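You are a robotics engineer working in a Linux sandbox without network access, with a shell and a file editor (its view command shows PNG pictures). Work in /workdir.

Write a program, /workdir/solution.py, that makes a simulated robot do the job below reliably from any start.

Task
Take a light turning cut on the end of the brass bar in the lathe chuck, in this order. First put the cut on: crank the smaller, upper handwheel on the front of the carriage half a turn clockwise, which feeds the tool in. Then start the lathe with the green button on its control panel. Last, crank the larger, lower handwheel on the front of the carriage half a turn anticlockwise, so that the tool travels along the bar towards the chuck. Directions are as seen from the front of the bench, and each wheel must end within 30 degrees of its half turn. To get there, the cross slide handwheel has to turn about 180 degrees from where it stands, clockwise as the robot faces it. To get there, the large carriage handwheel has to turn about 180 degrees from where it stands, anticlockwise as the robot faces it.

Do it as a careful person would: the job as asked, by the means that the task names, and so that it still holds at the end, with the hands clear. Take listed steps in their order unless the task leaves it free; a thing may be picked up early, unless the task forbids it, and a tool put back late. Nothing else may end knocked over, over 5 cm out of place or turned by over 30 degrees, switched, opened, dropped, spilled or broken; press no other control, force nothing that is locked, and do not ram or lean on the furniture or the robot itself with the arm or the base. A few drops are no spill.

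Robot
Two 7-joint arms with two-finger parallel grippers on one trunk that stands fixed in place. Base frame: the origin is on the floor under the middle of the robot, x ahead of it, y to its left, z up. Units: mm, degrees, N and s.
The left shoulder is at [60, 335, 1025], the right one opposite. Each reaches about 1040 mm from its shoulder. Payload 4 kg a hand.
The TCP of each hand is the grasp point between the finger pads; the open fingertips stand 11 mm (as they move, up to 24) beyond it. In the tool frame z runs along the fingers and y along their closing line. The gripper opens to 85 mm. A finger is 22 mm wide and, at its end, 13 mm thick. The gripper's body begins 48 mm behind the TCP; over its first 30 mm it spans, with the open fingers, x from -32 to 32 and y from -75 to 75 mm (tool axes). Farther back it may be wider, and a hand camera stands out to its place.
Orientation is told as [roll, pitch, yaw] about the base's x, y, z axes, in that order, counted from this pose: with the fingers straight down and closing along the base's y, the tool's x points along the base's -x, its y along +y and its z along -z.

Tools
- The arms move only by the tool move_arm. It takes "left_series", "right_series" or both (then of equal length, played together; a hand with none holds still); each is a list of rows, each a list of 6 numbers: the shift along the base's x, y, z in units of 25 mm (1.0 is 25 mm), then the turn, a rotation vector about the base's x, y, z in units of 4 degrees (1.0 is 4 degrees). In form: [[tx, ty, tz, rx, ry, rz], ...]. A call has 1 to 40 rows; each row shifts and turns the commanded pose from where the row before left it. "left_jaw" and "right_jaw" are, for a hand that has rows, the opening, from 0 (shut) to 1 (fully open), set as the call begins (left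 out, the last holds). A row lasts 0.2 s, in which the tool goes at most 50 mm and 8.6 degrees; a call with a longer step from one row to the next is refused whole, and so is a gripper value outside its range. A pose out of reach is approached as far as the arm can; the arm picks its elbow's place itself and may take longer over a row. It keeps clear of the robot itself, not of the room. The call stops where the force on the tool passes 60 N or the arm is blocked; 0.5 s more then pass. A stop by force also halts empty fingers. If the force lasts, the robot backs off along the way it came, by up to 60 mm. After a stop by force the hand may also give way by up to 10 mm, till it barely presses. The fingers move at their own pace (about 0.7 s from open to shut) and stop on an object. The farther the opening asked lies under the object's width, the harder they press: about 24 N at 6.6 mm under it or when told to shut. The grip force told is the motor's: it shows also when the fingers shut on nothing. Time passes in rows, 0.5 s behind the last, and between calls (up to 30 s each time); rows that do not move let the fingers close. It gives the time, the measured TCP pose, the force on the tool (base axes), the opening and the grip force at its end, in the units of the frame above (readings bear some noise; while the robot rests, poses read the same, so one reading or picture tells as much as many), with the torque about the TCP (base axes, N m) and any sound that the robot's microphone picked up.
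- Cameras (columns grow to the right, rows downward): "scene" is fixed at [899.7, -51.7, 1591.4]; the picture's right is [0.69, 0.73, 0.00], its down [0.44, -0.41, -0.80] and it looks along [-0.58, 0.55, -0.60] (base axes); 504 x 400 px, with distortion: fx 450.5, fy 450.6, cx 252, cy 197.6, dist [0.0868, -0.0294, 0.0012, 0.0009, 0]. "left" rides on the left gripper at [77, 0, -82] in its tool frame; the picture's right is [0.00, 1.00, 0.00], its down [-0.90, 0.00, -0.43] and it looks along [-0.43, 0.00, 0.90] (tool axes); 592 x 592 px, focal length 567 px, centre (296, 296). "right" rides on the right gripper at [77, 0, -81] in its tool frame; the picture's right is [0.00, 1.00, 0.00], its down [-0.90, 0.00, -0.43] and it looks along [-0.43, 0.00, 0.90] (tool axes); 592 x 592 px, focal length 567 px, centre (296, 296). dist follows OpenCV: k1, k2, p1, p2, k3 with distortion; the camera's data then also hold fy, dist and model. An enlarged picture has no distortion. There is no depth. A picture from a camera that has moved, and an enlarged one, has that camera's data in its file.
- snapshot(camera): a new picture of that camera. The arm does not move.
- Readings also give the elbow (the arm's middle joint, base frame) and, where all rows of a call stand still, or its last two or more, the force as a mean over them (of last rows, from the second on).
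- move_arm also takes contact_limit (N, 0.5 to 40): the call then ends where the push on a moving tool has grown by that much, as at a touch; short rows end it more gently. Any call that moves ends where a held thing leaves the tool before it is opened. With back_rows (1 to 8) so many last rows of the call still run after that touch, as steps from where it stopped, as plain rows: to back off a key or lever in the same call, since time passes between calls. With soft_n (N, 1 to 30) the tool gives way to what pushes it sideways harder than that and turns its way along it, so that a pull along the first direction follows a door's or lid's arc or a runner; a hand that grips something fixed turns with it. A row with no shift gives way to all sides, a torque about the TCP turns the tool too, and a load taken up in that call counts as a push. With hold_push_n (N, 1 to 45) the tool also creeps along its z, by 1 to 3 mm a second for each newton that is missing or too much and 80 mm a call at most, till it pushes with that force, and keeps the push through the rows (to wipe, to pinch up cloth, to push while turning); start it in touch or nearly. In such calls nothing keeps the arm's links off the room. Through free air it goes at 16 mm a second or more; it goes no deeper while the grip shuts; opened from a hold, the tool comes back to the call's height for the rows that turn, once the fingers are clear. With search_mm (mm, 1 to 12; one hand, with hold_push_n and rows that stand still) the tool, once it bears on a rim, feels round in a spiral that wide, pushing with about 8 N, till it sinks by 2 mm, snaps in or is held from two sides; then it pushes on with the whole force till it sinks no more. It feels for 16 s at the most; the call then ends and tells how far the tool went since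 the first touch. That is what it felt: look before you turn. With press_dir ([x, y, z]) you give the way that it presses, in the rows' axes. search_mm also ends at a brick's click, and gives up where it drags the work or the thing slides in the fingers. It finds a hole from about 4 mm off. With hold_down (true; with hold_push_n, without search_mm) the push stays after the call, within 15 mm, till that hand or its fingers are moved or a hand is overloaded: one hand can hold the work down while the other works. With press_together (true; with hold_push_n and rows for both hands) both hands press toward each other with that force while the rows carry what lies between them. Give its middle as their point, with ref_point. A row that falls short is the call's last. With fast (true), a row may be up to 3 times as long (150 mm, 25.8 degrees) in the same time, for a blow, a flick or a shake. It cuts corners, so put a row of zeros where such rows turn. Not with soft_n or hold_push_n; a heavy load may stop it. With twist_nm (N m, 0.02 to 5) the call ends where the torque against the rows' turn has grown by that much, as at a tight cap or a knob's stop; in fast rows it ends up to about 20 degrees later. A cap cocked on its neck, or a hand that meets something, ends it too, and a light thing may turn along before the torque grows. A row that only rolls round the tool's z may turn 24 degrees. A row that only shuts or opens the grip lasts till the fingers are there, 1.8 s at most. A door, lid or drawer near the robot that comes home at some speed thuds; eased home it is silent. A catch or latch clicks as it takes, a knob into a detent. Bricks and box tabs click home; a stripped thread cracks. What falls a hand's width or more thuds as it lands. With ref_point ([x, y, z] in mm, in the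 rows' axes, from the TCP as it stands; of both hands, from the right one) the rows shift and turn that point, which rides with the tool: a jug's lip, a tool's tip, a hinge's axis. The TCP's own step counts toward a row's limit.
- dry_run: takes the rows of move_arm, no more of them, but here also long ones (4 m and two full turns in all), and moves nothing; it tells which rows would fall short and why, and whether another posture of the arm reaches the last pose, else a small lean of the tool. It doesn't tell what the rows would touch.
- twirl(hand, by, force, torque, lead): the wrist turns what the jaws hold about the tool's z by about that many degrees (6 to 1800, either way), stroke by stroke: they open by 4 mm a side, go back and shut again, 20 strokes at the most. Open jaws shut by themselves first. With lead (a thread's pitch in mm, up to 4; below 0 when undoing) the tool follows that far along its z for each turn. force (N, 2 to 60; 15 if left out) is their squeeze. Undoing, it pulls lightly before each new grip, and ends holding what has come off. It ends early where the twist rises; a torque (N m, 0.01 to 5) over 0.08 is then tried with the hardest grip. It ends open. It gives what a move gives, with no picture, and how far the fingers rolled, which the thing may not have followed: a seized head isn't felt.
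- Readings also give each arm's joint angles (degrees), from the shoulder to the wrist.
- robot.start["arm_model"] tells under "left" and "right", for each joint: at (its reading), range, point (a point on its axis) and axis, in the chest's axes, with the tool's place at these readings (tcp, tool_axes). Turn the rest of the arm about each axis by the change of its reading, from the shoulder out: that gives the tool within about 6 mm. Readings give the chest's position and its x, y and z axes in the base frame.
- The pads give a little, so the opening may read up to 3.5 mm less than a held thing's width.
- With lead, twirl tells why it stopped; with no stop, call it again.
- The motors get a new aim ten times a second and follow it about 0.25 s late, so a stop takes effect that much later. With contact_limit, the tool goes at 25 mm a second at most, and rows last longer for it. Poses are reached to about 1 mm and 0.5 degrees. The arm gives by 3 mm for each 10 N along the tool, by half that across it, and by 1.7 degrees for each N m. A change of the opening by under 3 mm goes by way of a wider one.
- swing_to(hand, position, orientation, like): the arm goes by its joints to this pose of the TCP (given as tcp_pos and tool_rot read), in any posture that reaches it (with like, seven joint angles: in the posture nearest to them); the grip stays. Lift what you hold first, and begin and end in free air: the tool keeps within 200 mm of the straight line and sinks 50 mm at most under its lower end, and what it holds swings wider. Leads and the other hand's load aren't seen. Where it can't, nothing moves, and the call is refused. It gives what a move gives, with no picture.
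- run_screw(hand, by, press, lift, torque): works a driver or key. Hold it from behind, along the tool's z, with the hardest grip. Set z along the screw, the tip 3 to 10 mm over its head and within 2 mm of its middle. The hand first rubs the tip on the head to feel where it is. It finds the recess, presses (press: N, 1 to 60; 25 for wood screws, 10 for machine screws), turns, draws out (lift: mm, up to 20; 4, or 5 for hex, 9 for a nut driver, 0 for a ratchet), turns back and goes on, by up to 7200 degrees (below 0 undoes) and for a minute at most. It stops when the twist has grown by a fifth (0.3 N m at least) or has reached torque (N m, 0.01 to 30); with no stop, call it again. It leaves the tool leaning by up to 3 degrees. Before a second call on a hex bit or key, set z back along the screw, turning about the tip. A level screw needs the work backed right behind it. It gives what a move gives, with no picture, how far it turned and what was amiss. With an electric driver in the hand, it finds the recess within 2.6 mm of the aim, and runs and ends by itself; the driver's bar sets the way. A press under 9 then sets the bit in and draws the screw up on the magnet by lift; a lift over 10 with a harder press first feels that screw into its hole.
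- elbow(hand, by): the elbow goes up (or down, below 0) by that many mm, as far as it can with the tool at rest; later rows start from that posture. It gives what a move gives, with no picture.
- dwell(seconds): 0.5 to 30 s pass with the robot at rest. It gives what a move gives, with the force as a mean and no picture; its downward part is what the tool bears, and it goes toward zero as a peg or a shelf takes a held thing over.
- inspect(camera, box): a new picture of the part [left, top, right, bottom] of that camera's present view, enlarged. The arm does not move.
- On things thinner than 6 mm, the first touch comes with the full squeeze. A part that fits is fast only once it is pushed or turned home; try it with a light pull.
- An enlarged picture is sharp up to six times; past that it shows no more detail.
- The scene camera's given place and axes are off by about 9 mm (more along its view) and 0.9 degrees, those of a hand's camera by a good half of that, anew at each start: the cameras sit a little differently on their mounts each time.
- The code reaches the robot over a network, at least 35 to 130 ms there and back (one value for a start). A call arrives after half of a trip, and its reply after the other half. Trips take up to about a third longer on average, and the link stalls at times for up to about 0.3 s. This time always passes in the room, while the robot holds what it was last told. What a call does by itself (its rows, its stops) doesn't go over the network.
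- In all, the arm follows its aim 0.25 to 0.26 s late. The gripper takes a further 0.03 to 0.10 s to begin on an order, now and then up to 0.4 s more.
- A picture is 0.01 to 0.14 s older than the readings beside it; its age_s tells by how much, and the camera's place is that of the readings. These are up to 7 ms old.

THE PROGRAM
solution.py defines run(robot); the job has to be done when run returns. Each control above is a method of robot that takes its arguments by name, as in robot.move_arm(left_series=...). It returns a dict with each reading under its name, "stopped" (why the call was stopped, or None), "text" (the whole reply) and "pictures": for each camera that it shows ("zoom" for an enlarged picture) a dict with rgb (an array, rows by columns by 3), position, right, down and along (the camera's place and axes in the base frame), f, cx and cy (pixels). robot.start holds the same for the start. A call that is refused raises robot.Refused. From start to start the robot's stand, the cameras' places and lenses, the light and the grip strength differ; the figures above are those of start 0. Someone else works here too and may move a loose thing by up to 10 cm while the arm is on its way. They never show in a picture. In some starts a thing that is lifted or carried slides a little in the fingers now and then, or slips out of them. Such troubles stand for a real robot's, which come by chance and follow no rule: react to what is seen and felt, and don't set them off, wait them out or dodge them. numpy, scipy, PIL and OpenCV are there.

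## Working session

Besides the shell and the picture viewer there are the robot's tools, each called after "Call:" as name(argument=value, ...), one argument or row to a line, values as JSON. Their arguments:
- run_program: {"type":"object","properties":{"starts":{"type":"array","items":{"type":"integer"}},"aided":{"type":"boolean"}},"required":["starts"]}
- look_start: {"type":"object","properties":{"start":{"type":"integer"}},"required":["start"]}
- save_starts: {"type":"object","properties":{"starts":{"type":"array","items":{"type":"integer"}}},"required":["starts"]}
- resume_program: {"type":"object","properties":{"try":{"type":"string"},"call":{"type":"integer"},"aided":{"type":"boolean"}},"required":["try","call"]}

Start 0 reads:
clock: 0.0
left_tcp_pos: [395.4, 428.5, 1182.0]
left_tool_rot: [0.0, 0.0, 0.0]
left_ft_force: [-0.2, -0.2, 0.9]
left_moment: [0.03, 0.0, 0.0]
left_gripper_width: 85.0
left_gripper_force: 0.1
left_joint angles: [3.8, 5.0, 23.3, 76.6, -2.0, 98.8, -161.0]
left_elbow: [98.3, 333.1, 1443.4]
right_tcp_pos: [369.9, 68.7, 1182.4]
right_tool_rot: [0.1, 0.0, 0.0]
right_ft_force: [-0.3, 0.2, 0.3]
right_moment: [0.01, -0.03, 0.04]
right_gripper_width: 85.2
right_gripper_force: 0.1
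right_joint angles: [52.1, 29.4, 0.4, 41.9, -0.2, 108.6, 128.1]
right_elbow: [188.6, -170.9, 1393.3]
chest position: [-0.1, -0.1, 1024.8]
chest axes: [[1.0, 0.0004, 0.0], [-0.0004, 1.0, 0.0], [0.0, 0.0, 1.0]]
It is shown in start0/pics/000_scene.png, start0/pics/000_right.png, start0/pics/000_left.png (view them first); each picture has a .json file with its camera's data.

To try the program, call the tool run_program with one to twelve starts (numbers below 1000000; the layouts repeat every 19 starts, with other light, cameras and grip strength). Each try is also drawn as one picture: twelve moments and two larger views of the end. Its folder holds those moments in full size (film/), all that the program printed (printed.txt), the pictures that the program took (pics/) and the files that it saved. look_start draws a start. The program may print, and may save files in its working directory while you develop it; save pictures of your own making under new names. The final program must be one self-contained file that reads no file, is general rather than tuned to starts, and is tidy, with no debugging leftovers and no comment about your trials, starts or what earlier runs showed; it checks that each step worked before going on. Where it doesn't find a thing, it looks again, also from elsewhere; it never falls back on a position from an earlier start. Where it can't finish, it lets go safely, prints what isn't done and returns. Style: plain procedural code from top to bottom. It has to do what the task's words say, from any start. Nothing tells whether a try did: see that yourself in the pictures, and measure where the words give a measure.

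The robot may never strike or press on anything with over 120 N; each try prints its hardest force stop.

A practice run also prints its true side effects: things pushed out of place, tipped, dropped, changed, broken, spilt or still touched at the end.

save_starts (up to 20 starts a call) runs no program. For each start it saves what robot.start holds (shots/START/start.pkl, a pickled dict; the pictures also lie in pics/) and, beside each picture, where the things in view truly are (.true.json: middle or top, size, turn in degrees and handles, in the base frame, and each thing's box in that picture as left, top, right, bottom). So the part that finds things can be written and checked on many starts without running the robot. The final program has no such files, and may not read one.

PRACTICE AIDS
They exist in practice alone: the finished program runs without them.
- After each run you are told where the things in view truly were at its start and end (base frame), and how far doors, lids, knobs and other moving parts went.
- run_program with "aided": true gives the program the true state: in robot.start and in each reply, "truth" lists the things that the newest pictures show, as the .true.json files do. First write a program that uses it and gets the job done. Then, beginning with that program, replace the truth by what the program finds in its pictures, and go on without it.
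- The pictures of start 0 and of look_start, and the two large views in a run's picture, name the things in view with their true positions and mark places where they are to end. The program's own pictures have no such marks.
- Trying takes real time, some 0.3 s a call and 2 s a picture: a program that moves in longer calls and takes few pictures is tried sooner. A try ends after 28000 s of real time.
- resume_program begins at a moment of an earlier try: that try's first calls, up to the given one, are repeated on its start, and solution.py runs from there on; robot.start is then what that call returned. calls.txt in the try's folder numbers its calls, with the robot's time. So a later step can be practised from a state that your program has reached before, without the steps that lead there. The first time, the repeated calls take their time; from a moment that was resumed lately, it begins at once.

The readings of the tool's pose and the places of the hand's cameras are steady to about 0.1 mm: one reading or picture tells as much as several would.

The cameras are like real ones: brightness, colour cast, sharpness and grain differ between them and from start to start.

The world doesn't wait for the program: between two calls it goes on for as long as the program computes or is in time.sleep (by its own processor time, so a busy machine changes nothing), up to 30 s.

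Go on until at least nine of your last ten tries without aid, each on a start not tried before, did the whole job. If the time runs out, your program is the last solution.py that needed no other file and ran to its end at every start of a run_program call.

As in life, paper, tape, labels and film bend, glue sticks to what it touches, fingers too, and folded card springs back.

```bash
cd /workdir; ls -laR . | head -50; cat start0/pics/*.json; nproc; python3 -V
```

```text
.:
total 16
drwxr-xr-x  4 agent agent 4096 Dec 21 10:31 .
drwxr-xr-x 22 root  root  4096 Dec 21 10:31 ..
drwxr-xr-x  2 agent agent 4096 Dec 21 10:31 pics
drwxr-xr-x  3 agent agent 4096 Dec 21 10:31 start0

./pics:
total 8
drwxr-xr-x 2 agent agent 4096 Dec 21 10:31 .
drwxr-xr-x 4 agent agent 4096 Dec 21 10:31 ..

./start0:
total 12
drwxr-xr-x 3 agent agent 4096 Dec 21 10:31 .
drwxr-xr-x 4 agent agent 4096 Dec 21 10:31 ..
drwxr-xr-x 2 agent agent 4096 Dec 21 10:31 pics

./start0/pics:
total 1224
drwxr-xr-x 2 agent agent   4096 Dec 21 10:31 .
drwxr-xr-x 3 agent agent   4096 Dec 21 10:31 ..
-rw-r--r-- 1 agent agent    194 Jan  1  1970 000_left.json
-rw-r--r-- 1 agent agent 481460 Jan  1  1970 000_left.png
-rw-r--r-- 1 agent agent    191 Jan  1  1970 000_right.json
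-rw-r--r-- 1 agent agent 436449 Jan  1  1970 000_right.png
-rw-r--r-- 1 agent agent    273 Jan  1  1970 000_scene.json
-rw-r--r-- 1 agent agent 308350 Jan  1  1970 000_scene.png
{"position": [318.5, 428.8, 1263.0], "right": [-0.0024, 1.0, -0.0006], "down": [0.9022, 0.0024, 0.4312], "along": [0.4312, 0.0006, -0.9022], "f": 566.7, "cx": 296.0, "cy": 296.0, "age_s": 0.051}{"position": [293.2, 68.7, 1263.4], "right": [-0.0024, 1.0, 0.0011], "down": [0.9023, 0.0017, 0.4313], "along": [0.4313, 0.002, -0.9023], "f": 566.7, "cx": 296.0, "cy": 296.0, "age_s": 0.033}{"position": [899.7, -51.7, 1591.4], "right": [0.6852, 0.7283, 0.0], "down": [0.4376, -0.4117, -0.7994], "along": [-0.5822, 0.5478, -0.6008], "f": 450.5, "cx": 252.0, "cy": 197.6, "fy": 450.6, "dist": [0.0868, -0.0294, 0.0012, 0.0009, 0], "model": "radial", "age_s": 0.043}2
Python 3.13.15
```

View /workdir/start0/pics/000_scene.png

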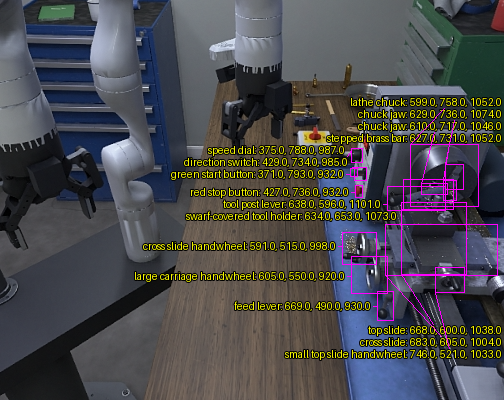

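View /workdir/start0/pics/000_right.png

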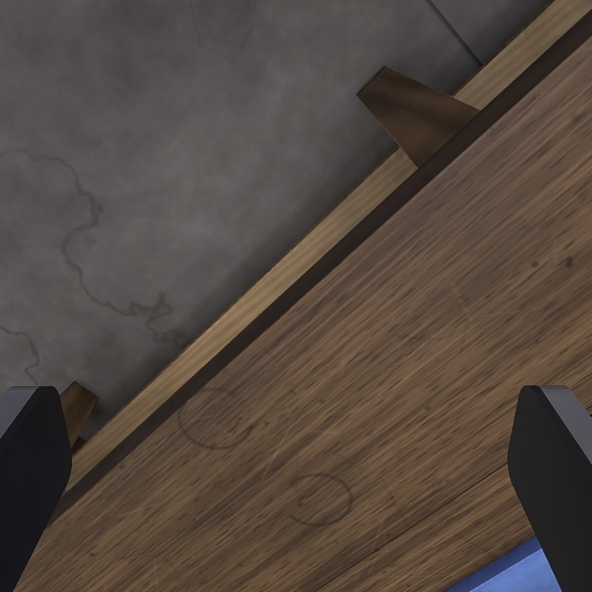

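View /workdir/start0/pics/000_left.png

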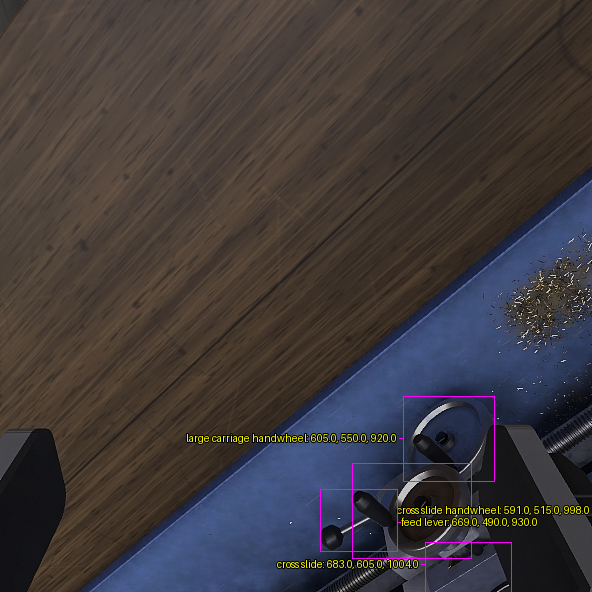

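Call:
save_starts(
  starts=[0,1,2,3,4,5,6,7,8,9,10,11,12,13,14,15,16,17,18],
)

```text
shots/0: start.pkl, pics/000_scene.true.json, pics/000_right.true.json, pics/000_left.true.json
shots/1: start.pkl, pics/000_scene.true.json, pics/000_right.true.json, pics/000_left.true.json
shots/2: start.pkl, pics/000_scene.true.json, pics/000_right.true.json, pics/000_left.true.json
shots/3: start.pkl, pics/000_scene.true.json, pics/000_right.true.json, pics/000_left.true.json
shots/4: start.pkl, pics/000_scene.true.json, pics/000_right.true.json, pics/000_left.true.json
shots/5: start.pkl, pics/000_scene.true.json, pics/000_right.true.json, pics/000_left.true.json
shots/6: start.pkl, pics/000_scene.true.json, pics/000_right.true.json, pics/000_left.true.json
shots/7: start.pkl, pics/000_scene.true.json, pics/000_right.true.json, pics/000_left.true.json
shots/8: start.pkl, pics/000_scene.true.json, pics/000_right.true.json, pics/000_left.true.json
shots/9: start.pkl, pics/000_scene.true.json, pics/000_right.true.json, pics/000_left.true.json
shots/10: start.pkl, pics/000_scene.true.json, pics/000_right.true.json, pics/000_left.true.json
shots/11: start.pkl, pics/000_scene.true.json, pics/000_right.true.json, pics/000_left.true.json
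shots/12: start.pkl, pics/000_scene.true.json, pics/000_right.true.json, pics/000_left.true.json
shots/13: start.pkl, pics/000_scene.true.json, pics/000_right.true.json, pics/000_left.true.json
shots/14: start.pkl, pics/000_scene.true.json, pics/000_right.true.json, pics/000_left.true.json
shots/15: start.pkl, pics/000_scene.true.json, pics/000_right.true.json, pics/000_left.true.json
shots/16: start.pkl, pics/000_scene.true.json, pics/000_right.true.json, pics/000_left.true.json
shots/17: start.pkl, pics/000_scene.true.json, pics/000_right.true.json, pics/000_left.true.json
shots/18: start.pkl, pics/000_scene.true.json, pics/000_right.true.json, pics/000_left.true.json
```

Call:
look_start(
  start=1,
)

```text
clock: 0.0
left_tcp_pos: [359.2, 112.0, 1182.0]
left_tool_rot: [0.0, 0.0, 0.0]
left_ft_force: [-0.2, -1.1, -0.3]
left_moment: [0.03, 0.03, 0.03]
left_gripper_width: 84.9
left_gripper_force: 0.0
left_joint angles: [35.4, 8.2, -0.6, 72.6, 0.1, 99.2, 144.1]
left_elbow: [110.5, 297.2, 1439.7]
right_tcp_pos: [355.1, -125.2, 1182.1]
right_tool_rot: [0.0, -0.1, -0.1]
right_ft_force: [0.8, 0.1, -0.6]
right_moment: [-0.01, 0.05, 0.05]
right_gripper_width: 85.1
right_gripper_force: 0.0
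right_joint angles: [32.6, 6.6, -2.3, 74.4, 0.3, 98.9, 145.1]
right_elbow: [107.1, -306.4, 1441.5]
chest position: [-0.1, 0.1, 1024.9]
chest axes: [[1.0, -0.0002, 0.0], [0.0002, 1.0, 0.0], [0.0, 0.0, 1.0]]
pictures: runs/002_start1/pics/000_scene.png, runs/002_start1/pics/000_right.png, runs/002_start1/pics/000_left.png
```

```bash
cd /workdir; ls shots/0 shots/0/pics; cat shots/0/pics/000_scene.true.json; python3 -c "
import pickle
s=pickle.load(open('shots/0/start.pkl','rb'))
for k,v in s.items():
    if k!='pictures': print(k,repr(v))
print({k:{a:(b if a!='rgb' else b.shape) for a,b in v.items()} for k,v in s['pictures'].items()})
"
python3 -c "
from PIL import Image
for part,ids in enumerate([range(0,9),range(9,19)]):
    M=Image.new('RGB',(504*4,400*3))
    for n,i in enumerate(ids):
        M.paste(Image.open(f'shots/{i}/pics/000_scene.png'),((n%4)*504,(n//4)*400))
    M.save(f'pics/m{part}.png')
"
```

```text
shots/0:
pics
start.pkl

shots/0/pics:
000_left.json
000_left.png
000_left.true.json
000_right.json
000_right.png
000_right.true.json
000_scene.json
000_scene.png
000_scene.true.json
{"time_s": 0.0, "things": [{"name": "cross slide handwheel", "centre": [591.0, 515.0, 998.0], "handles": [[593.0, 486.0, 998.0]], "moves": "turns", "axis": [0.71, 0.71, 0.0], "pivot": [603.0, 530.0, 998.0], "now": 0.0, "shut_open": [0.0, 360.0], "box": [342, 232, 376, 264]}, {"name": "green start button", "centre": [371.0, 793.0, 932.0], "handles": [[366.0, 788.0, 932.0]], "moves": "slides", "axis": [0.71, 0.71, 0.0], "now": -0.0, "shut_open": [0.0, 5.0], "box": [350, 168, 357, 176]}, {"name": "large carriage handwheel", "centre": [605.0, 550.0, 920.0], "handles": [[589.0, 534.0, 952.0]], "moves": "turns", "axis": [0.71, 0.71, 0.0], "pivot": [618.0, 564.0, 918.0], "now": 90.0,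 "shut_open": [0.0, 360.0], "box": [351, 256, 387, 293]}, {"name": "stepped brass bar", "centre": [627.0, 731.0, 1052.0], "size": [8.0, 9.0, 80.0], "yaw": 45.0, "tilt": 90, "foot_top_z": [1047.0, 1057.0], "box": [443, 180, 456, 200]}, {"name": "tool post lever", "centre": [638.0, 596.0, 1101.0], "handles": [[619.0, 548.0, 1110.0]], "moves": "turns", "axis": [0.0, 0.0, 1.0], "pivot": [653.0, 634.0, 1072.0], "now": 0.0, "shut_open": [0.0, 90.0], "box": [387, 186, 445, 210]}, {"name": "swarf-covered tool holder", "centre": [634.0, 653.0, 1073.0], "size": [33.0, 93.0, 74.0], "yaw": -45.0, "tilt": 0, "foot_top_z": [1036.0, 1110.0], "box": [403, 179, 453, 209]}, {"name": "top slide", "centre": [668.0, 600.0, 1038.0], "moves": "slides", "axis": [0.71, -0.71, 0.0], "now": -0.0, "shut_open": [-8.0, 30.0], "box": [401, 202, 466, 274]}, {"name": "direction switch", "centre": [429.0, 734.0, 985.0], "handles": [[425.0, 731.0, 984.0]], "moves": "turns", "axis": [0.71, 0.71, 0.0], "pivot": [435.0, 741.0, 984.0], "now": 45.0, "shut_open": [-45.0, 45.0], "box": [354, 167, 366, 180]}, {"name": "feed lever", "centre": [669.0, 490.0, 930.0], "handles": [[679.0, 463.0, 937.0]], "moves": "turns", "axis": [0.71, 0.71, 0.0], "pivot": [665.0, 517.0, 924.0], "now": 0.0, "shut_open": [0.0, 50.0], "box": [377, 291, 393, 320]}, {"name": "cross slide", "centre": [683.0, 605.0, 1004.0], "moves": "slides", "axis": [0.71, 0.71, 0.0], "now": 0.0, "shut_open": [-20.0, 12.0], "box": [385, 224, 497, 275]}, {"name": "chuck jaw", "centre": [610.0, 717.0, 1046.0], "moves": "slides", "axis": [-0.68, -0.68, -0.28], "now": 0.0, "shut_open": [-1.0, 9.0], "box": [421, 183, 447, 194]}, {"name": "small top slide handwheel", "centre": [746.0, 521.0, 1033.0], "handles": [[757.0, 511.0, 1047.0]], "moves": "turns", "axis":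 [-0.71, 0.71, 0.0], "pivot": [732.0, 535.0, 1032.0], "now": 0.0, "shut_open": [0.0, 360.0], "box": [435, 267, 464, 292]}, {"name": "red stop button", "centre": [427.0, 736.0, 932.0], "handles": [[423.0, 732.0, 932.0]], "moves": "slides", "axis": [0.71, 0.71, 0.0], "now": -0.0, "shut_open": [0.0, 5.0], "box": [355, 185, 362, 197]}, {"name": "chuck jaw", "centre": [629.0, 736.0, 1074.0], "moves": "slides", "axis": [0.17, 0.17, 0.97], "now": -0.0, "shut_open": [-1.0, 9.0], "box": [445, 164, 463, 189]}, {"name": "lathe chuck", "centre": [599.0, 758.0, 1052.0], "handles": [[574.0, 726.0, 1091.0]], "moves": "turns", "axis": [0.71, -0.71, 0.0], "pivot": [603.0, 755.0, 1052.0], "now": -0.0, "shut_open": [0.0, 360.0], "box": [410, 144, 478, 206]}, {"name": "speed dial", "centre": [375.0, 788.0, 987.0], "handles": [[372.0, 785.0, 987.0]], "moves": "turns", "axis": [0.71, 0.71, 0.0], "pivot": [381.0, 795.0, 987.0], "now": 40.0, "shut_open": [-120.0, 120.0], "box": [351, 148, 362, 162]}]}stopped None
text 'clock: 0.0\nleft_tcp_pos: [395.4, 428.5, 1182.0]\nleft_tool_rot: [0.0, 0.0, 0.0]\nleft_ft_force: [-0.2, -0.2, 0.9]\nleft_moment: [0.03, 0.0, 0.0]\nleft_gripper_width: 85.0\nleft_gripper_force: 0.1\nleft_joint angles: [3.8, 5.0, 23.3, 76.6, -2.0, 98.8, -161.0]\nleft_elbow: [98.3, 333.1, 1443.4]\nright_tcp_pos: [369.9, 68.7, 1182.4]\nright_tool_rot: [0.1, 0.0, 0.0]\nright_ft_force: [-0.3, 0.2, 0.3]\nright_moment: [0.01, -0.03, 0.04]\nright_gripper_width: 85.2\nright_gripper_force: 0.1\nright_joint angles: [52.1, 29.4, 0.4, 41.9, -0.2, 108.6, 128.1]\nright_elbow: [188.6, -170.9, 1393.3]\nchest position: [-0.1, -0.1, 1024.8]\nchest axes: [[1.0, 0.0004, 0.0], [-0.0004, 1.0, 0.0], [0.0, 0.0, 1.0]]'
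clock 0.0
left_tcp_pos [395.4, 428.5, 1182.0]
left_tool_rot [0.0, 0.0, 0.0]
left_ft_force [-0.2, -0.2, 0.9]
left_moment [0.03, 0.0, 0.0]
left_gripper_width 85.0
left_gripper_force 0.1
left_joint angles [3.8, 5.0, 23.3, 76.6, -2.0, 98.8, -161.0]
left_elbow [98.3, 333.1, 1443.4]
right_tcp_pos [369.9, 68.7, 1182.4]
right_tool_rot [0.1, 0.0, 0.0]
right_ft_force [-0.3, 0.2, 0.3]
right_moment [0.01, -0.03, 0.04]
right_gripper_width 85.2
right_gripper_force 0.1
right_joint angles [52.1, 29.4, 0.4, 41.9, -0.2, 108.6, 128.1]
right_elbow [188.6, -170.9, 1393.3]
chest position [-0.1, -0.1, 1024.8]
chest axes [[1.0, 0.0004, 0.0], [-0.0004, 1.0, 0.0], [0.0, 0.0, 1.0]]
arm_model {'left': {'at': [3.84, 5.01, 23.29, 76.61, -2.0, 98.78, -160.97], 'range': [[-175.0, 175.0], [-126.0, 126.0], [-175.0, 175.0], [2.0, 145.0], [-175.0, 175.0], [-117.0, 117.0], [-175.0, 175.0]], 'point': [[60.0, 330.0, -128.4], [60.4, 335.4, 0.0], [79.1, 340.5, 209.6], [99.5, 333.3, 418.9], [296.4, 394.5, 450.5], [395.4, 428.5, 466.7], [395.4, 428.4, 299.3]], 'axis': [[0.0, 0.0, -1.0], [0.067, 0.9978, 0.0], [0.0871, -0.0059, 0.9962], [-0.3314, 0.9429, 0.0345], [0.9341, 0.3227, 0.1527], [-0.3265, 0.9452, 0.0], [0.0001, 0.0, -1.0]], 'slides': [False, False, False, False, False, False, False], 'tcp': [395.5, 428.4, 157.2], 'tool_axes': [[-1.0, -0.0004, -0.0001], [-0.0004, 1.0, 0.0], [0.0001, 0.0, -1.0]]}, 'right': {'at': [52.14, 29.42, 0.36, 41.91, -0.2, 108.6, 128.14], 'range': [[-175.0, 175.0], [-126.0, 126.0], [-175.0, 175.0], [2.0, 145.0], [-175.0, 175.0], [-117.0, 117.0], [-175.0, 175.0]], 'point': [[60.0, -330.0, -128.4], [64.2, -333.3, 0.0], [132.7, -255.6, 183.3], [191.1, -170.1, 366.5], [308.0, -10.8, 433.2], [369.8, 68.2, 467.1], [369.8, 68.6, 299.7]], 'axis': [[0.0, 0.0, 1.0], [-0.7895, 0.6137, 0.0], [-0.3014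, -0.3878, -0.8711], [-0.7861, 0.6181, -0.0031], [-0.5848, -0.7453, -0.3203], [-0.7868, 0.6172, 0.0002], [-0.0007, -0.0013, 1.0]], 'slides': [False, False, False, False, False, False, False], 'tcp': [369.9, 68.7, 157.6], 'tool_axes': [[-1.0, -0.0004, -0.0007], [-0.0005, 1.0, 0.0013], [0.0007, 0.0013, -1.0]]}}
{'scene': {'position': array([ 899.7,  -51.7, 1591.4]), 'right': array([0.6852, 0.7283, 0.    ]), 'down': array([ 0.4376, -0.4117, -0.7994]), 'along': array([-0.5822,  0.5478, -0.6008]), 'f': 450.5, 'cx': 252.0, 'cy': 197.6, 'fy': 450.6, 'dist': array([ 0.0868, -0.0294,  0.0012,  0.0009,  0.    ]), 'model': 'radial', 'age_s': 0.043, 'rgb': (400, 504, 3)}, 'right': {'position': array([ 293.2,   68.7, 1263.4]), 'right': array([-0.0024,  1.    ,  0.0011]), 'down': array([0.9023, 0.0017, 0.4313]), 'along': array([ 0.4313,  0.002 , -0.9023]), 'f': 566.7, 'cx': 296.0, 'cy': 296.0, 'age_s': 0.033, 'rgb': (592, 592, 3)}, 'left': {'position': array([ 318.5,  428.8, 1263. ]), 'right': array([-2.4e-03,  1.0e+00, -6.0e-04]), 'down': array([0.9022, 0.0024, 0.4312]), 'along': array([ 4.312e-01,  6.000e-04, -9.022e-01]), 'f': 566.7, 'cx': 296.0, 'cy': 296.0, 'age_s': 0.051, 'rgb': (592, 592, 3)}}
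```

View /workdir/pics/m0.png

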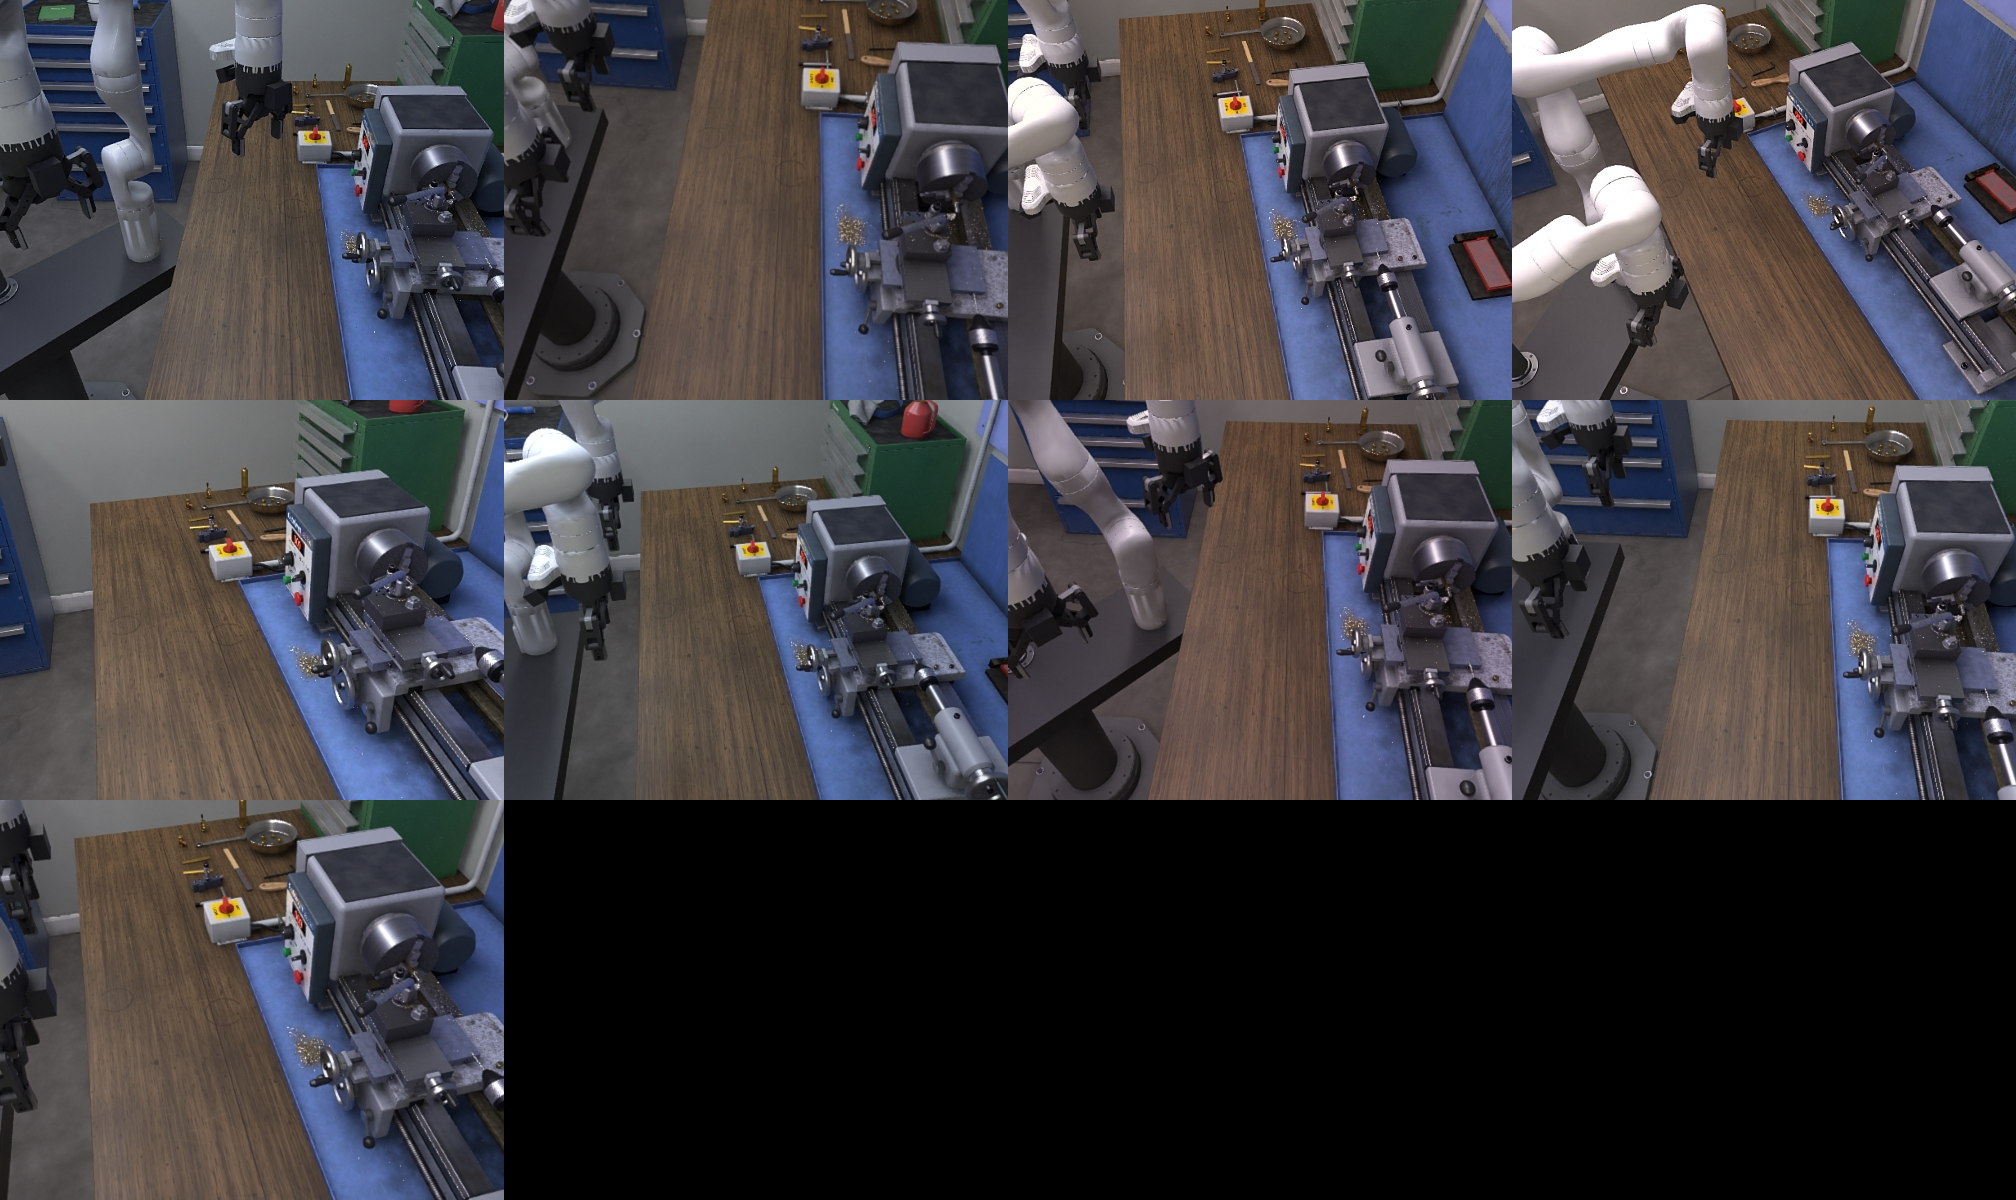

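View /workdir/pics/m1.png

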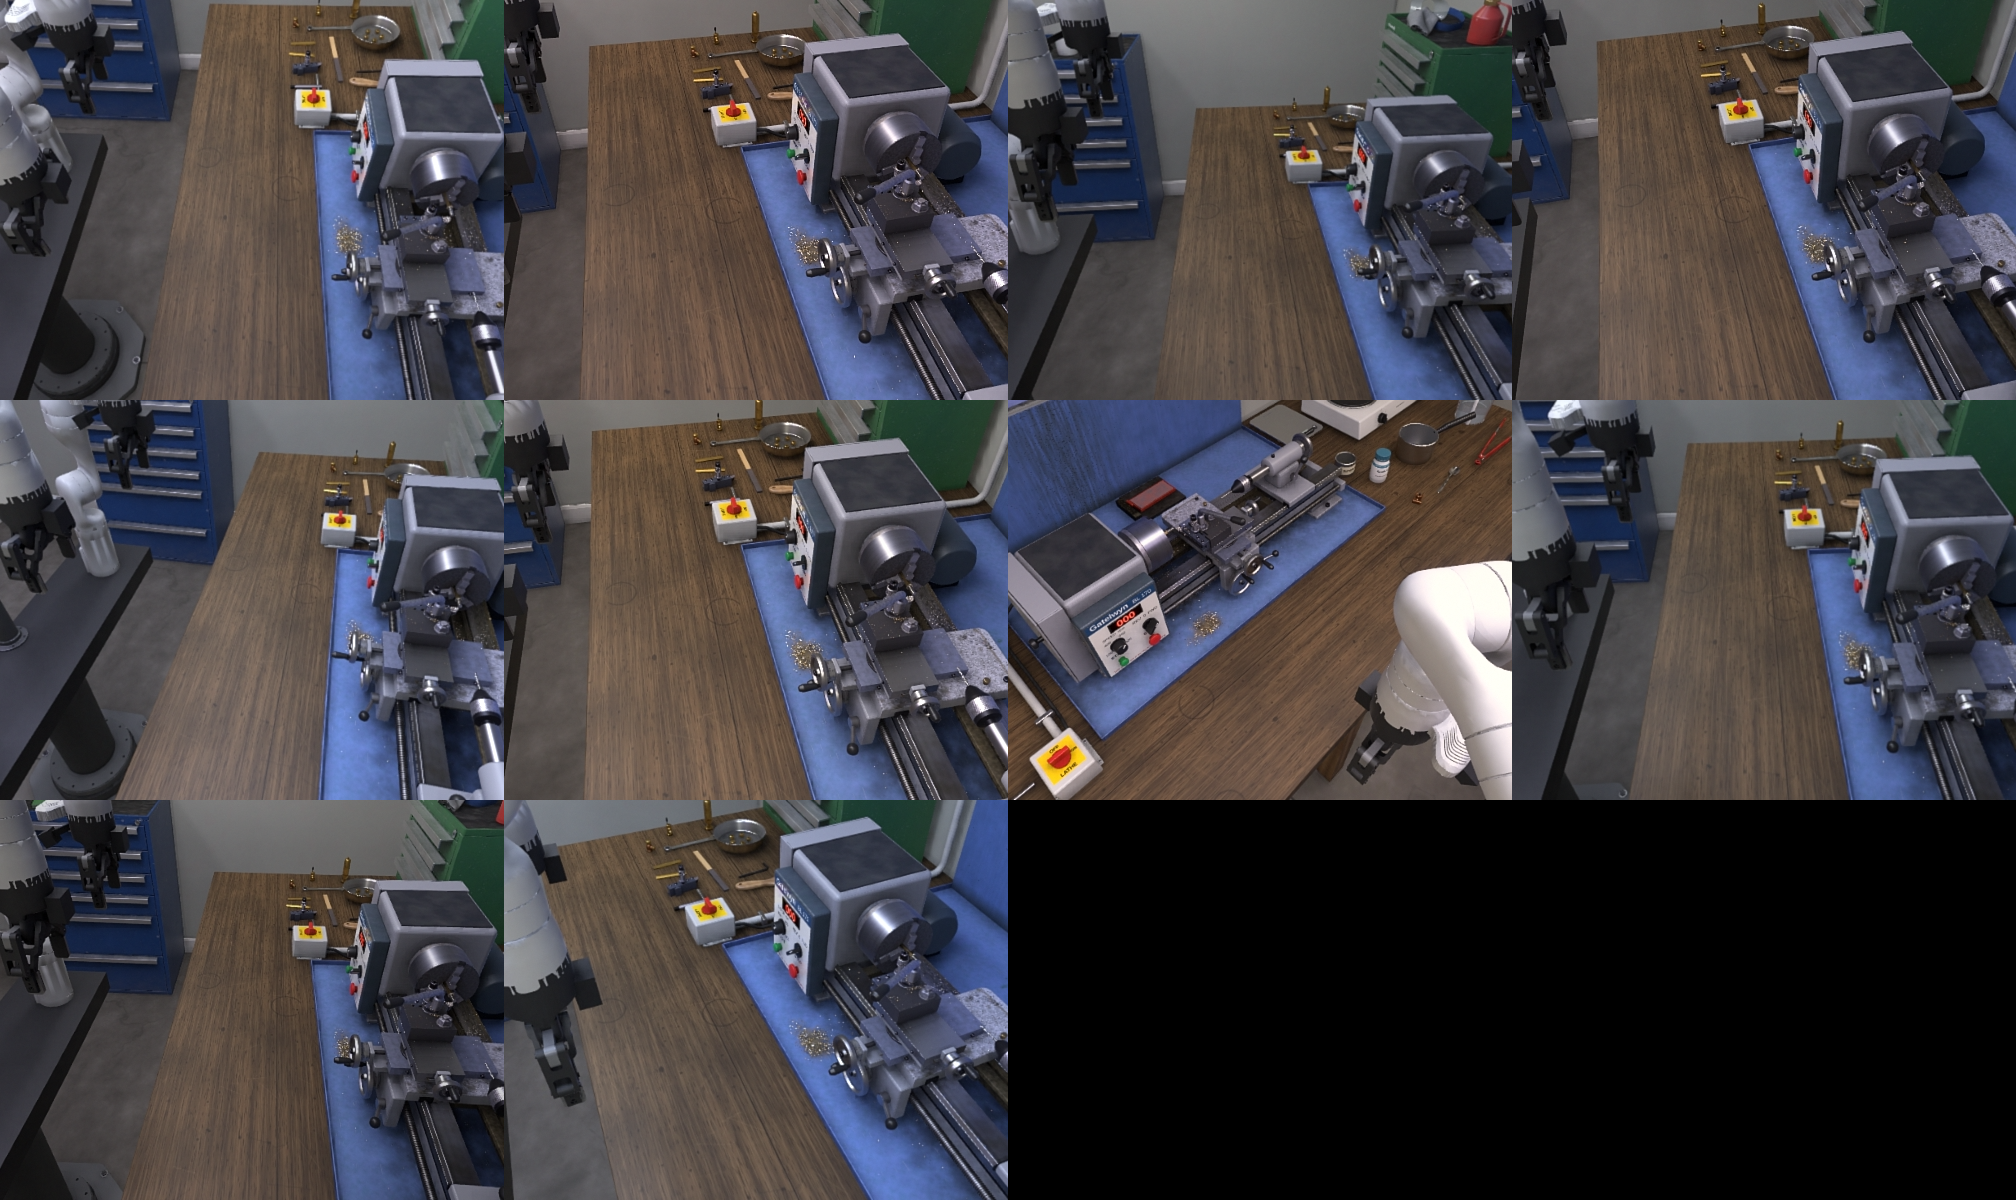

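```bash
cd /workdir; cat > tab.py <<'E'
import json,pickle,numpy as np
np.set_printoptions(precision=1,suppress=True,linewidth=200)
for i in range(19):
    s=pickle.load(open(f'shots/{i}/start.pkl','rb'))
    T={}
    for c in ['scene','left','right']:
        for t in json.load(open(f'shots/{i}/pics/000_{c}.true.json'))['things']: T[t['name']]=t
    cw=T['cross slide handwheel']; lw=T['large carriage handwheel']; g=T.get('green start button')
    d=np.array(g['handles'][0])-np.array(cw['pivot'])
    a=np.array(cw['axis']); yaw=np.degrees(np.arctan2(a[1],a[0]))
    n=a/np.linalg.norm(a); l=np.array([-n[1],n[0],0]); R=np.array([n,l,[0,0,1]])
    o=np.array(cw['pivot'])
    f=lambda p:R@(np.array(p)-o)
    print(i,'yaw %.1f'%yaw,'cw',o,'h',f(cw['handles'][0]),cw['now'],'lw',f(lw['pivot']),f(lw['handles'][0]),lw['now'],'g',f(g['handles'][0]),'L',s['left_tcp_pos'],'R',s['right_tcp_pos'],'cam',f(s['pictures']['scene']['position']), s['pictures']['scene']['f'],s['pictures']['scene']['rgb'].shape)
E
python3 tab.py
```

```text
0 yaw 45.0 cw [603. 530. 998.] h [-38.2 -24.    0. ] 0.0 lw [ 34.6  13.4 -80. ] [ -7.1  12.7 -46. ] 90.0 g [ 14.8 350.  -66. ] L [395.4, 428.5, 1182.0] R [369.9, 68.7, 1182.4] cam [-201.5 -621.1  593.4] 450.5 (400, 504, 3)
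1 yaw 0.0 cw [ 852. -102.  998.] h [-39. -24.   0.] 0.0 lw [ 34.  13. -80.] [ -8.  13. -46.] 90.0 g [ 15. 350. -66.] L [359.2, 112.0, 1182.0] R [355.1, -125.2, 1182.1] cam [-173.8 -363.7  773.2] 455.5 (400, 504, 3)
2 yaw 0.0 cw [ 752. -102.  998.] h [-39. -24.   0.] 0.0 lw [ 34.  13. -80.] [ -8.  13. -46.] 90.0 g [ 15. 350. -66.] L [339.3, 162.7, 1224.0] R [354.9, -124.4, 1182.2] cam [-202.8 -584.7 1019.9] 533.8 (400, 504, 3)
3 yaw 45.0 cw [604. 530. 998.] h [-39.6 -24.    0. ] 0.0 lw [ 33.2  13.4 -80. ] [ -7.8  13.4 -46. ] 90.0 g [ 14.8 350.  -66. ] L [320.1, 439.3, 1182.0] R [371.2, 61.1, 1181.8] cam [-514.8 -632.  1028.8] 533.8 (400, 504, 3)
4 yaw 0.0 cw [ 852. -102.  998.] h [-39. -24.   0.] 0.0 lw [ 34.  13. -80.] [ -8.  13. -46.] 90.0 g [ 15. 350. -66.] L [336.6, 167.9, 1181.9] R [327.4, -184.9, 1182.0] cam [-308.8 -608.2  536.8] 533.8 (400, 504, 3)
5 yaw 0.0 cw [ 752. -102.  998.] h [-39. -24.   0.] 0.0 lw [ 34.  13. -80.] [ -8.  13. -46.] 90.0 g [ 15. 350. -66.] L [342.1, 156.1, 1181.9] R [334.9, -171.5, 1181.9] cam [-271.3 -789.6  802.6] 533.8 (400, 504, 3)
6 yaw 45.0 cw [604. 530. 998.] h [-39.6 -24.    0. ] 0.0 lw [ 33.2  13.4 -80. ] [ -7.8  13.4 -46. ] 90.0 g [ 14.8 350.  -66. ] L [272.7, 370.1, 1215.6] R [371.8, 57.5, 1182.2] cam [-186.1 -512.2  739.8] 454.8 (400, 504, 3)
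7 yaw 0.0 cw [ 852. -102.  998.] h [-39. -24.   0.] 0.0 lw [ 34.  13. -80.] [ -8.  13. -46.] 90.0 g [ 15. 350. -66.] L [339.0, 163.3, 1182.0] R [350.5, -137.0, 1182.2] cam [-178.7 -450.3  724. ] 456.0 (400, 504, 3)
8 yaw 0.0 cw [ 752. -102.  998.] h [-39. -24.   0.] 0.0 lw [ 34.  13. -80.] [ -8.  13. -46.] 90.0 g [ 15. 350. -66.] L [341.2, 158.1, 1182.1] R [346.5, -147.0, 1182.0] cam [-262.6 -457.2  647.3] 533.8 (400, 504, 3)
9 yaw 0.0 cw [ 852. -102.  998.] h [-39. -24.   0.] 0.0 lw [ 34.  13. -80.] [ -8.  13. -46.] 90.0 g [ 15. 350. -66.] L [359.3, 111.6, 1216.6] R [347.3, -144.9, 1182.1] cam [-193.2 -397.5  755.3] 450.0 (400, 504, 3)
10 yaw 0.0 cw [ 752. -102.  998.] h [-39. -24.   0.] 0.0 lw [ 34.  13. -80.] [ -8.  13. -46.] 90.0 g [ 15. 350. -66.] L [344.3, 151.3, 1181.8] R [337.0, -167.0, 1182.2] cam [-245.  -505.6  597.2] 533.8 (400, 504, 3)
11 yaw 0.0 cw [ 852. -102.  998.] h [-39. -24.   0.] 0.0 lw [ 34.  13. -80.] [ -8.  13. -46.] 90.0 g [ 15. 350. -66.] L [353.6, 128.5, 1212.6] R [349.4, -139.6, 1182.1] cam [-257.1 -591.4  517.9] 446.8 (400, 504, 3)
12 yaw 0.0 cw [ 752. -102.  998.] h [-39. -24.   0.] 0.0 lw [ 34.  13. -80.] [ -8.  13. -46.] 90.0 g [ 15. 350. -66.] L [349.4, 139.3, 1201.9] R [332.8, -175.6, 1217.5] cam [-244.8 -491.8  631.4] 533.8 (400, 504, 3)
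13 yaw 0.0 cw [ 852. -102.  998.] h [-39. -24.   0.] 0.0 lw [ 34.  13. -80.] [ -8.  13. -46.] 90.0 g [ 15. 350. -66.] L [361.6, 104.3, 1209.1] R [331.6, -178.0, 1181.9] cam [ -87.  -548.9  625.2] 427.3 (400, 504, 3)
14 yaw 0.0 cw [ 752. -102.  998.] h [-39. -24.   0.] 0.0 lw [ 34.  13. -80.] [ -8.  13. -46.] 90.0 g [ 15. 350. -66.] L [355.9, 121.6, 1182.1] R [332.9, -174.8, 1209.9] cam [-224.4 -474.1  651.9] 533.8 (400, 504, 3)
15 yaw 0.0 cw [ 852. -102.  998.] h [-39. -24.   0.] 0.0 lw [ 34.  13. -80.] [ -8.  13. -46.] 90.0 g [ 15. 350. -66.] L [359.7, 110.6, 1181.8] R [330.6, -179.2, 1202.4] cam [-520.3  478.5  783.2] 445.8 (400, 504, 3)
16 yaw 0.0 cw [ 752. -102.  998.] h [-39. -24.   0.] 0.0 lw [ 34.  13. -80.] [ -8.  13. -46.] 90.0 g [ 15. 350. -66.] L [357.1, 118.5, 1182.0] R [332.1, -176.4, 1182.0] cam [-195.5 -495.1  625.3] 493.8 (400, 504, 3)
17 yaw 0.0 cw [ 852. -102.  998.] h [-39. -24.   0.] 0.0 lw [ 34.  13. -80.] [ -8.  13. -46.] 90.0 g [ 15. 350. -66.] L [358.4, 114.3, 1182.2] R [349.5, -139.3, 1181.9] cam [-186.  -561.3  574.6] 440.2 (400, 504, 3)
18 yaw 0.0 cw [ 752. -102.  998.] h [-39. -24.   0.] 0.0 lw [ 34.  13. -80.] [ -8.  13. -46.] 90.0 g [ 15. 350. -66.] L [357.5, 117.1, 1181.9] R [355.6, -123.4, 1182.1] cam [-351.6 -432.4  640.7] 533.8 (400, 504, 3)
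```

```bash
cd /workdir; cat > devlib.py <<'E'
import numpy as np, pickle
from scipy.spatial.transform import Rotation as Rot
R0=np.diag([-1.,1,-1]); UP=np.array([0,0,1.])
def rotm(rpy): return Rot.from_euler('xyz',rpy,degrees=True).as_matrix()@R0
def rpy(R): return Rot.from_matrix(R@R0).as_euler('xyz',degrees=True).tolist()
def facing(yaw,tilt,roll=0):
    y,t=np.radians([yaw,tilt]); n=np.array([np.cos(y),np.sin(y),0])
    z=n*np.cos(t)-UP*np.sin(t); x=n*np.sin(t)+UP*np.cos(t)
    return np.column_stack([x,np.cross(z,x),z])@Rot.from_euler('z',roll,degrees=True).as_matrix()
def pose(r,h): return np.array(r[h+'_tcp_pos']),rotm(r[h+'_tool_rot'])
def rows_to(p0,Ra,p1,Rb,step=40,ang=8):
    rv=Rot.from_matrix(Rb@Ra.T).as_rotvec(degrees=True); d=p1-p0
    k=max(1,int(np.ceil(max(np.linalg.norm(d)/step,np.linalg.norm(rv)/ang))))
    return [list(d/k/25)+list(rv/k/4)]*k
def goto(robot,r,h,p,R,jaw=None,**kw):
    rows=rows_to(*pose(r,h),np.array(p,float),R)
    a={h+'_series':rows}
    if jaw is not None: a[h+'_jaw']=jaw
    return robot.move_arm(**a,**kw)
E
cat > mk.sh <<'E'
cat devlib.py $1 > solution.py
E
cat > ex1.py <<'E'
def run(robot):
    r=robot.start
    T={t['name']:t for t in r['truth']} if isinstance(r['truth'],list) else r['truth']
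    print(type(r['truth']))
    cw=T['cross slide handwheel']; a=np.array(cw['axis']); yaw=np.degrees(np.arctan2(a[1],a[0]))
    n=a/np.linalg.norm(a); l=np.cross(UP,n); o=np.array(cw['pivot'])
    h='right' if o[1]<0 else 'left'
    R=facing(yaw,10)
    p=o-n*200+UP*60
    r=robot.swing_to(hand=h,position=p.tolist(),orientation=rpy(R)); print(r['text'])
    out=[]
    for dn,dl,dz,dy,tl in [(-200,0,0,0,0),(-130,0,-20,0,0),(-120,-80,-20,30,0),(-120,80,-20,-30,0),(-110,0,40,0,30),(-150,200,0,0,0)]:
        r=goto(robot,r,h,o+n*dn+l*dl+UP*dz,facing(yaw+dy,tl)); print(r['text'], list(r['pictures']))
        s=robot.snapshot(camera=h); print(s['text'])
        out.append((r,s))
    pickle.dump(out,open('ex1.pkl','wb'))
E
sh mk.sh ex1.py
```

```text
(no output)
```

Call:
run_program(
  starts=[1],
  aided=true,
)

```text
start 1: the program ran to its end; ended at 19 s after 13 calls; force stops 0; side effects: none; picture: runs/003_start1/film.png
truly, at the start (base frame, mm): cross slide handwheel middle [832.0, -104.0, 998.0], turned to 0.0 degrees (shut 0.0, open 360.0); green start button middle [874.0, 248.0, 932.0], slid to -0.0 (shut 0.0, open 5.0); large carriage handwheel middle [866.0, -89.0, 920.0], turned to 90.0 degrees (shut 0.0, open 360.0); stepped brass bar middle [1010.0, 23.0, 1052.0], turned 0.0 degrees
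truly, at the end (base frame, mm): cross slide handwheel middle [832.0, -104.0, 998.0], turned to 0.0 degrees (shut 0.0, open 360.0); green start button middle [874.0, 248.0, 932.0], slid to -0.0 (shut 0.0, open 5.0); large carriage handwheel middle [866.0, -89.0, 920.0], turned to 90.0 degrees (shut 0.0, open 360.0); stepped brass bar middle [1010.0, 23.0, 1052.0], turned 0.0 degrees; direction switch middle [872.0, 165.0, 985.0], turned to 45.0 degrees (shut -45.0, open 45.0); red stop button middle [873.0, 168.0, 932.0], slid to -0.0 (shut 0.0, open 5.0); speed dial middle [873.0, 242.0, 987.0], turned to 40.0 degrees (shut -120.0, open 120.0); swarf-covered tool holder middle [960.0, -37.0, 1073.0], turned -90.0 degrees; chuck jaw middle [988.0, 25.0, 1046.0], slid to 0.0 (shut -1.0, open 9.0); tool post lever middle [923.0, -80.0, 1101.0], turned to 0.0 degrees (shut 0.0, open 90.0); lathe chuck middle [1009.0, 62.0, 1052.0], turned to -0.0 degrees (shut 0.0, open 360.0); top slide middle [947.0, -98.0, 1038.0], slid to -0.0 (shut -8.0, open 30.0); feed lever middle [869.0, -176.0, 930.0], turned to 0.0 degrees (shut 0.0, open 50.0); cross slide middle [960.0, -106.0, 1004.0], slid to 0.0 (shut -20.0, open 12.0); chuck jaw middle [1015.0, 25.0, 1074.0], slid to -0.0 (shut -1.0, open 9.0); chuck jaw middle [1026.0, 25.0, 1036.0], slid to 0.0 (shut -1.0, open 9.0)
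truly, parts that move: cross slide handwheel turns from 0 (shut) to 360 (open) degrees: 0 at the start, 0 to 0 on the way, 0 at the end; green start button slides from 0 (shut) to 5 (open) mm: -0 at the start, -0 to -0 on the way, -0 at the end; large carriage handwheel turns from 0 (shut) to 360 (open) degrees: 90 at the start, 90 to 90 on the way, 90 at the end; feed lever turns from 0 (shut) to 50 (open) degrees: 0 at the start, 0 to 0 on the way, 0 at the end; tool post lever turns from 0 (shut) to 90 (open) degrees: 0 at the start, 0 to 0 on the way, 0 at the end; top slide slides from -8 (shut) to 30 (open) mm: -0 at the start, -0 to -0 on the way, -0 at the end; cross slide slides from -20 (shut) to 12 (open) mm: 0 at the start, 0 to 0 on the way, 0 at the end; small top slide handwheel turns from 0 (shut) to 360 (open) degrees: 0 at the start, 0 to 0 on the way, 0 at the end
115.7, 20.9, -94.1, -38.6]
right_elbow: [383.7, -159.0, 1229.2]
right joints allow a turn about the tool's z of: [320.0, -300.0]
chest position: [-0.1, 0.1, 1024.9]
chest axes: [[1.0, 0.0, 0.0], [0.0, 1.0, 0.0], [0.0, 0.0, 1.0]] []
taken
clock: 14.6
left_tcp_pos: [359.2, 111.9, 1182.1]
left_tool_rot: [0.0, 0.0, 0.0]
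left_ft_force: [-1.1, 0.3, 0.0]
left_moment: [-0.02, 0.0, 0.01]
left_gripper_width: 84.9
left_gripper_force: 0.0
left_joint angles: [35.4, 8.2, -0.7, 72.6, 0.1, 99.2, 144.0]
left_elbow: [110.5, 297.2, 1439.7]
right_tcp_pos: [732.4, -21.9, 979.5]
right_tool_rot: [132.0, 89.8, -78.2]
right_ft_force: [0.3, -0.3, -0.5]
right_moment: [0.0, 0.03, 0.0]
right_gripper_width: 85.1
right_gripper_force: 0.1
right_joint angles: [58.0, 67.4, 19.7, 67.1, -96.5, -70.8, 46.5]
right_elbow: [270.9, 0.0, 1185.3]
right joints allow a turn about the tool's z of: [220.0, -120.0]
chest position: [-0.1, 0.1, 1024.9]
chest axes: [[1.0, 0.0, 0.0], [0.0, 1.0, 0.0], [0.0, 0.0, 1.0]] []
taken
clock: 16.9
left_tcp_pos: [359.2, 111.9, 1182.2]
left_tool_rot: [0.0, 0.0, 0.0]
left_ft_force: [0.1, 0.4, 1.0]
left_moment: [0.01, -0.01, -0.04]
left_gripper_width: 84.9
left_gripper_force: 0.1
left_joint angles: [35.3, 8.1, -0.7, 72.6, 0.1, 99.2, 144.1]
left_elbow: [110.5, 297.2, 1439.7]
right_tcp_pos: [740.4, -102.6, 1039.0]
right_tool_rot: [-0.5, 59.9, 179.9]
right_ft_force: [-0.8, 0.0, 0.4]
right_moment: [0.04, 0.0, 0.0]
right_gripper_width: 85.1
right_gripper_force: 0.1
right_joint angles: [33.4, 31.4, 7.4, 95.9, -82.5, -20.9, 64.2]
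right_elbow: [244.0, -213.0, 1385.6]
right joints allow a turn about the tool's z of: [240.0, -110.0]
chest position: [-0.1, 0.1, 1024.9]
chest axes: [[1.0, 0.0, 0.0], [0.0, 1.0, 0.0], [0.0, 0.0, 1.0]] []
taken
clock: 18.9
left_tcp_pos: [359.3, 111.8, 1182.0]
left_tool_rot: [0.0, 0.0, 0.0]
left_ft_force: [0.7, 1.2, 0.5]
left_moment: [0.0, -0.01, 0.01]
left_gripper_width: 84.9
left_gripper_force: 0.1
left_joint angles: [35.3, 8.2, -0.7, 72.6, 0.1, 99.2, 144.0]
left_elbow: [110.5, 297.2, 1439.7]
right_tcp_pos: [702.6, 98.2, 997.6]
right_tool_rot: [14.5, 89.9, -166.0]
right_ft_force: [0.7, -0.1, -0.9]
right_moment: [-0.02, 0.02, -0.02]
right_gripper_width: 85.1
right_gripper_force: 0.1
right_joint angles: [52.5, 57.7, 0.6, 85.3, -59.1, -68.2, 30.8]
right_elbow: [281.1, -51.1, 1249.4]
right joints allow a turn about the tool's z of: [310.0, -160.0]
chest position: [-0.1, 0.1, 1024.9]
chest axes: [[1.0, 0.0, 0.0], [0.0, 1.0, 0.0], [0.0, 0.0, 1.0]] []
taken
```

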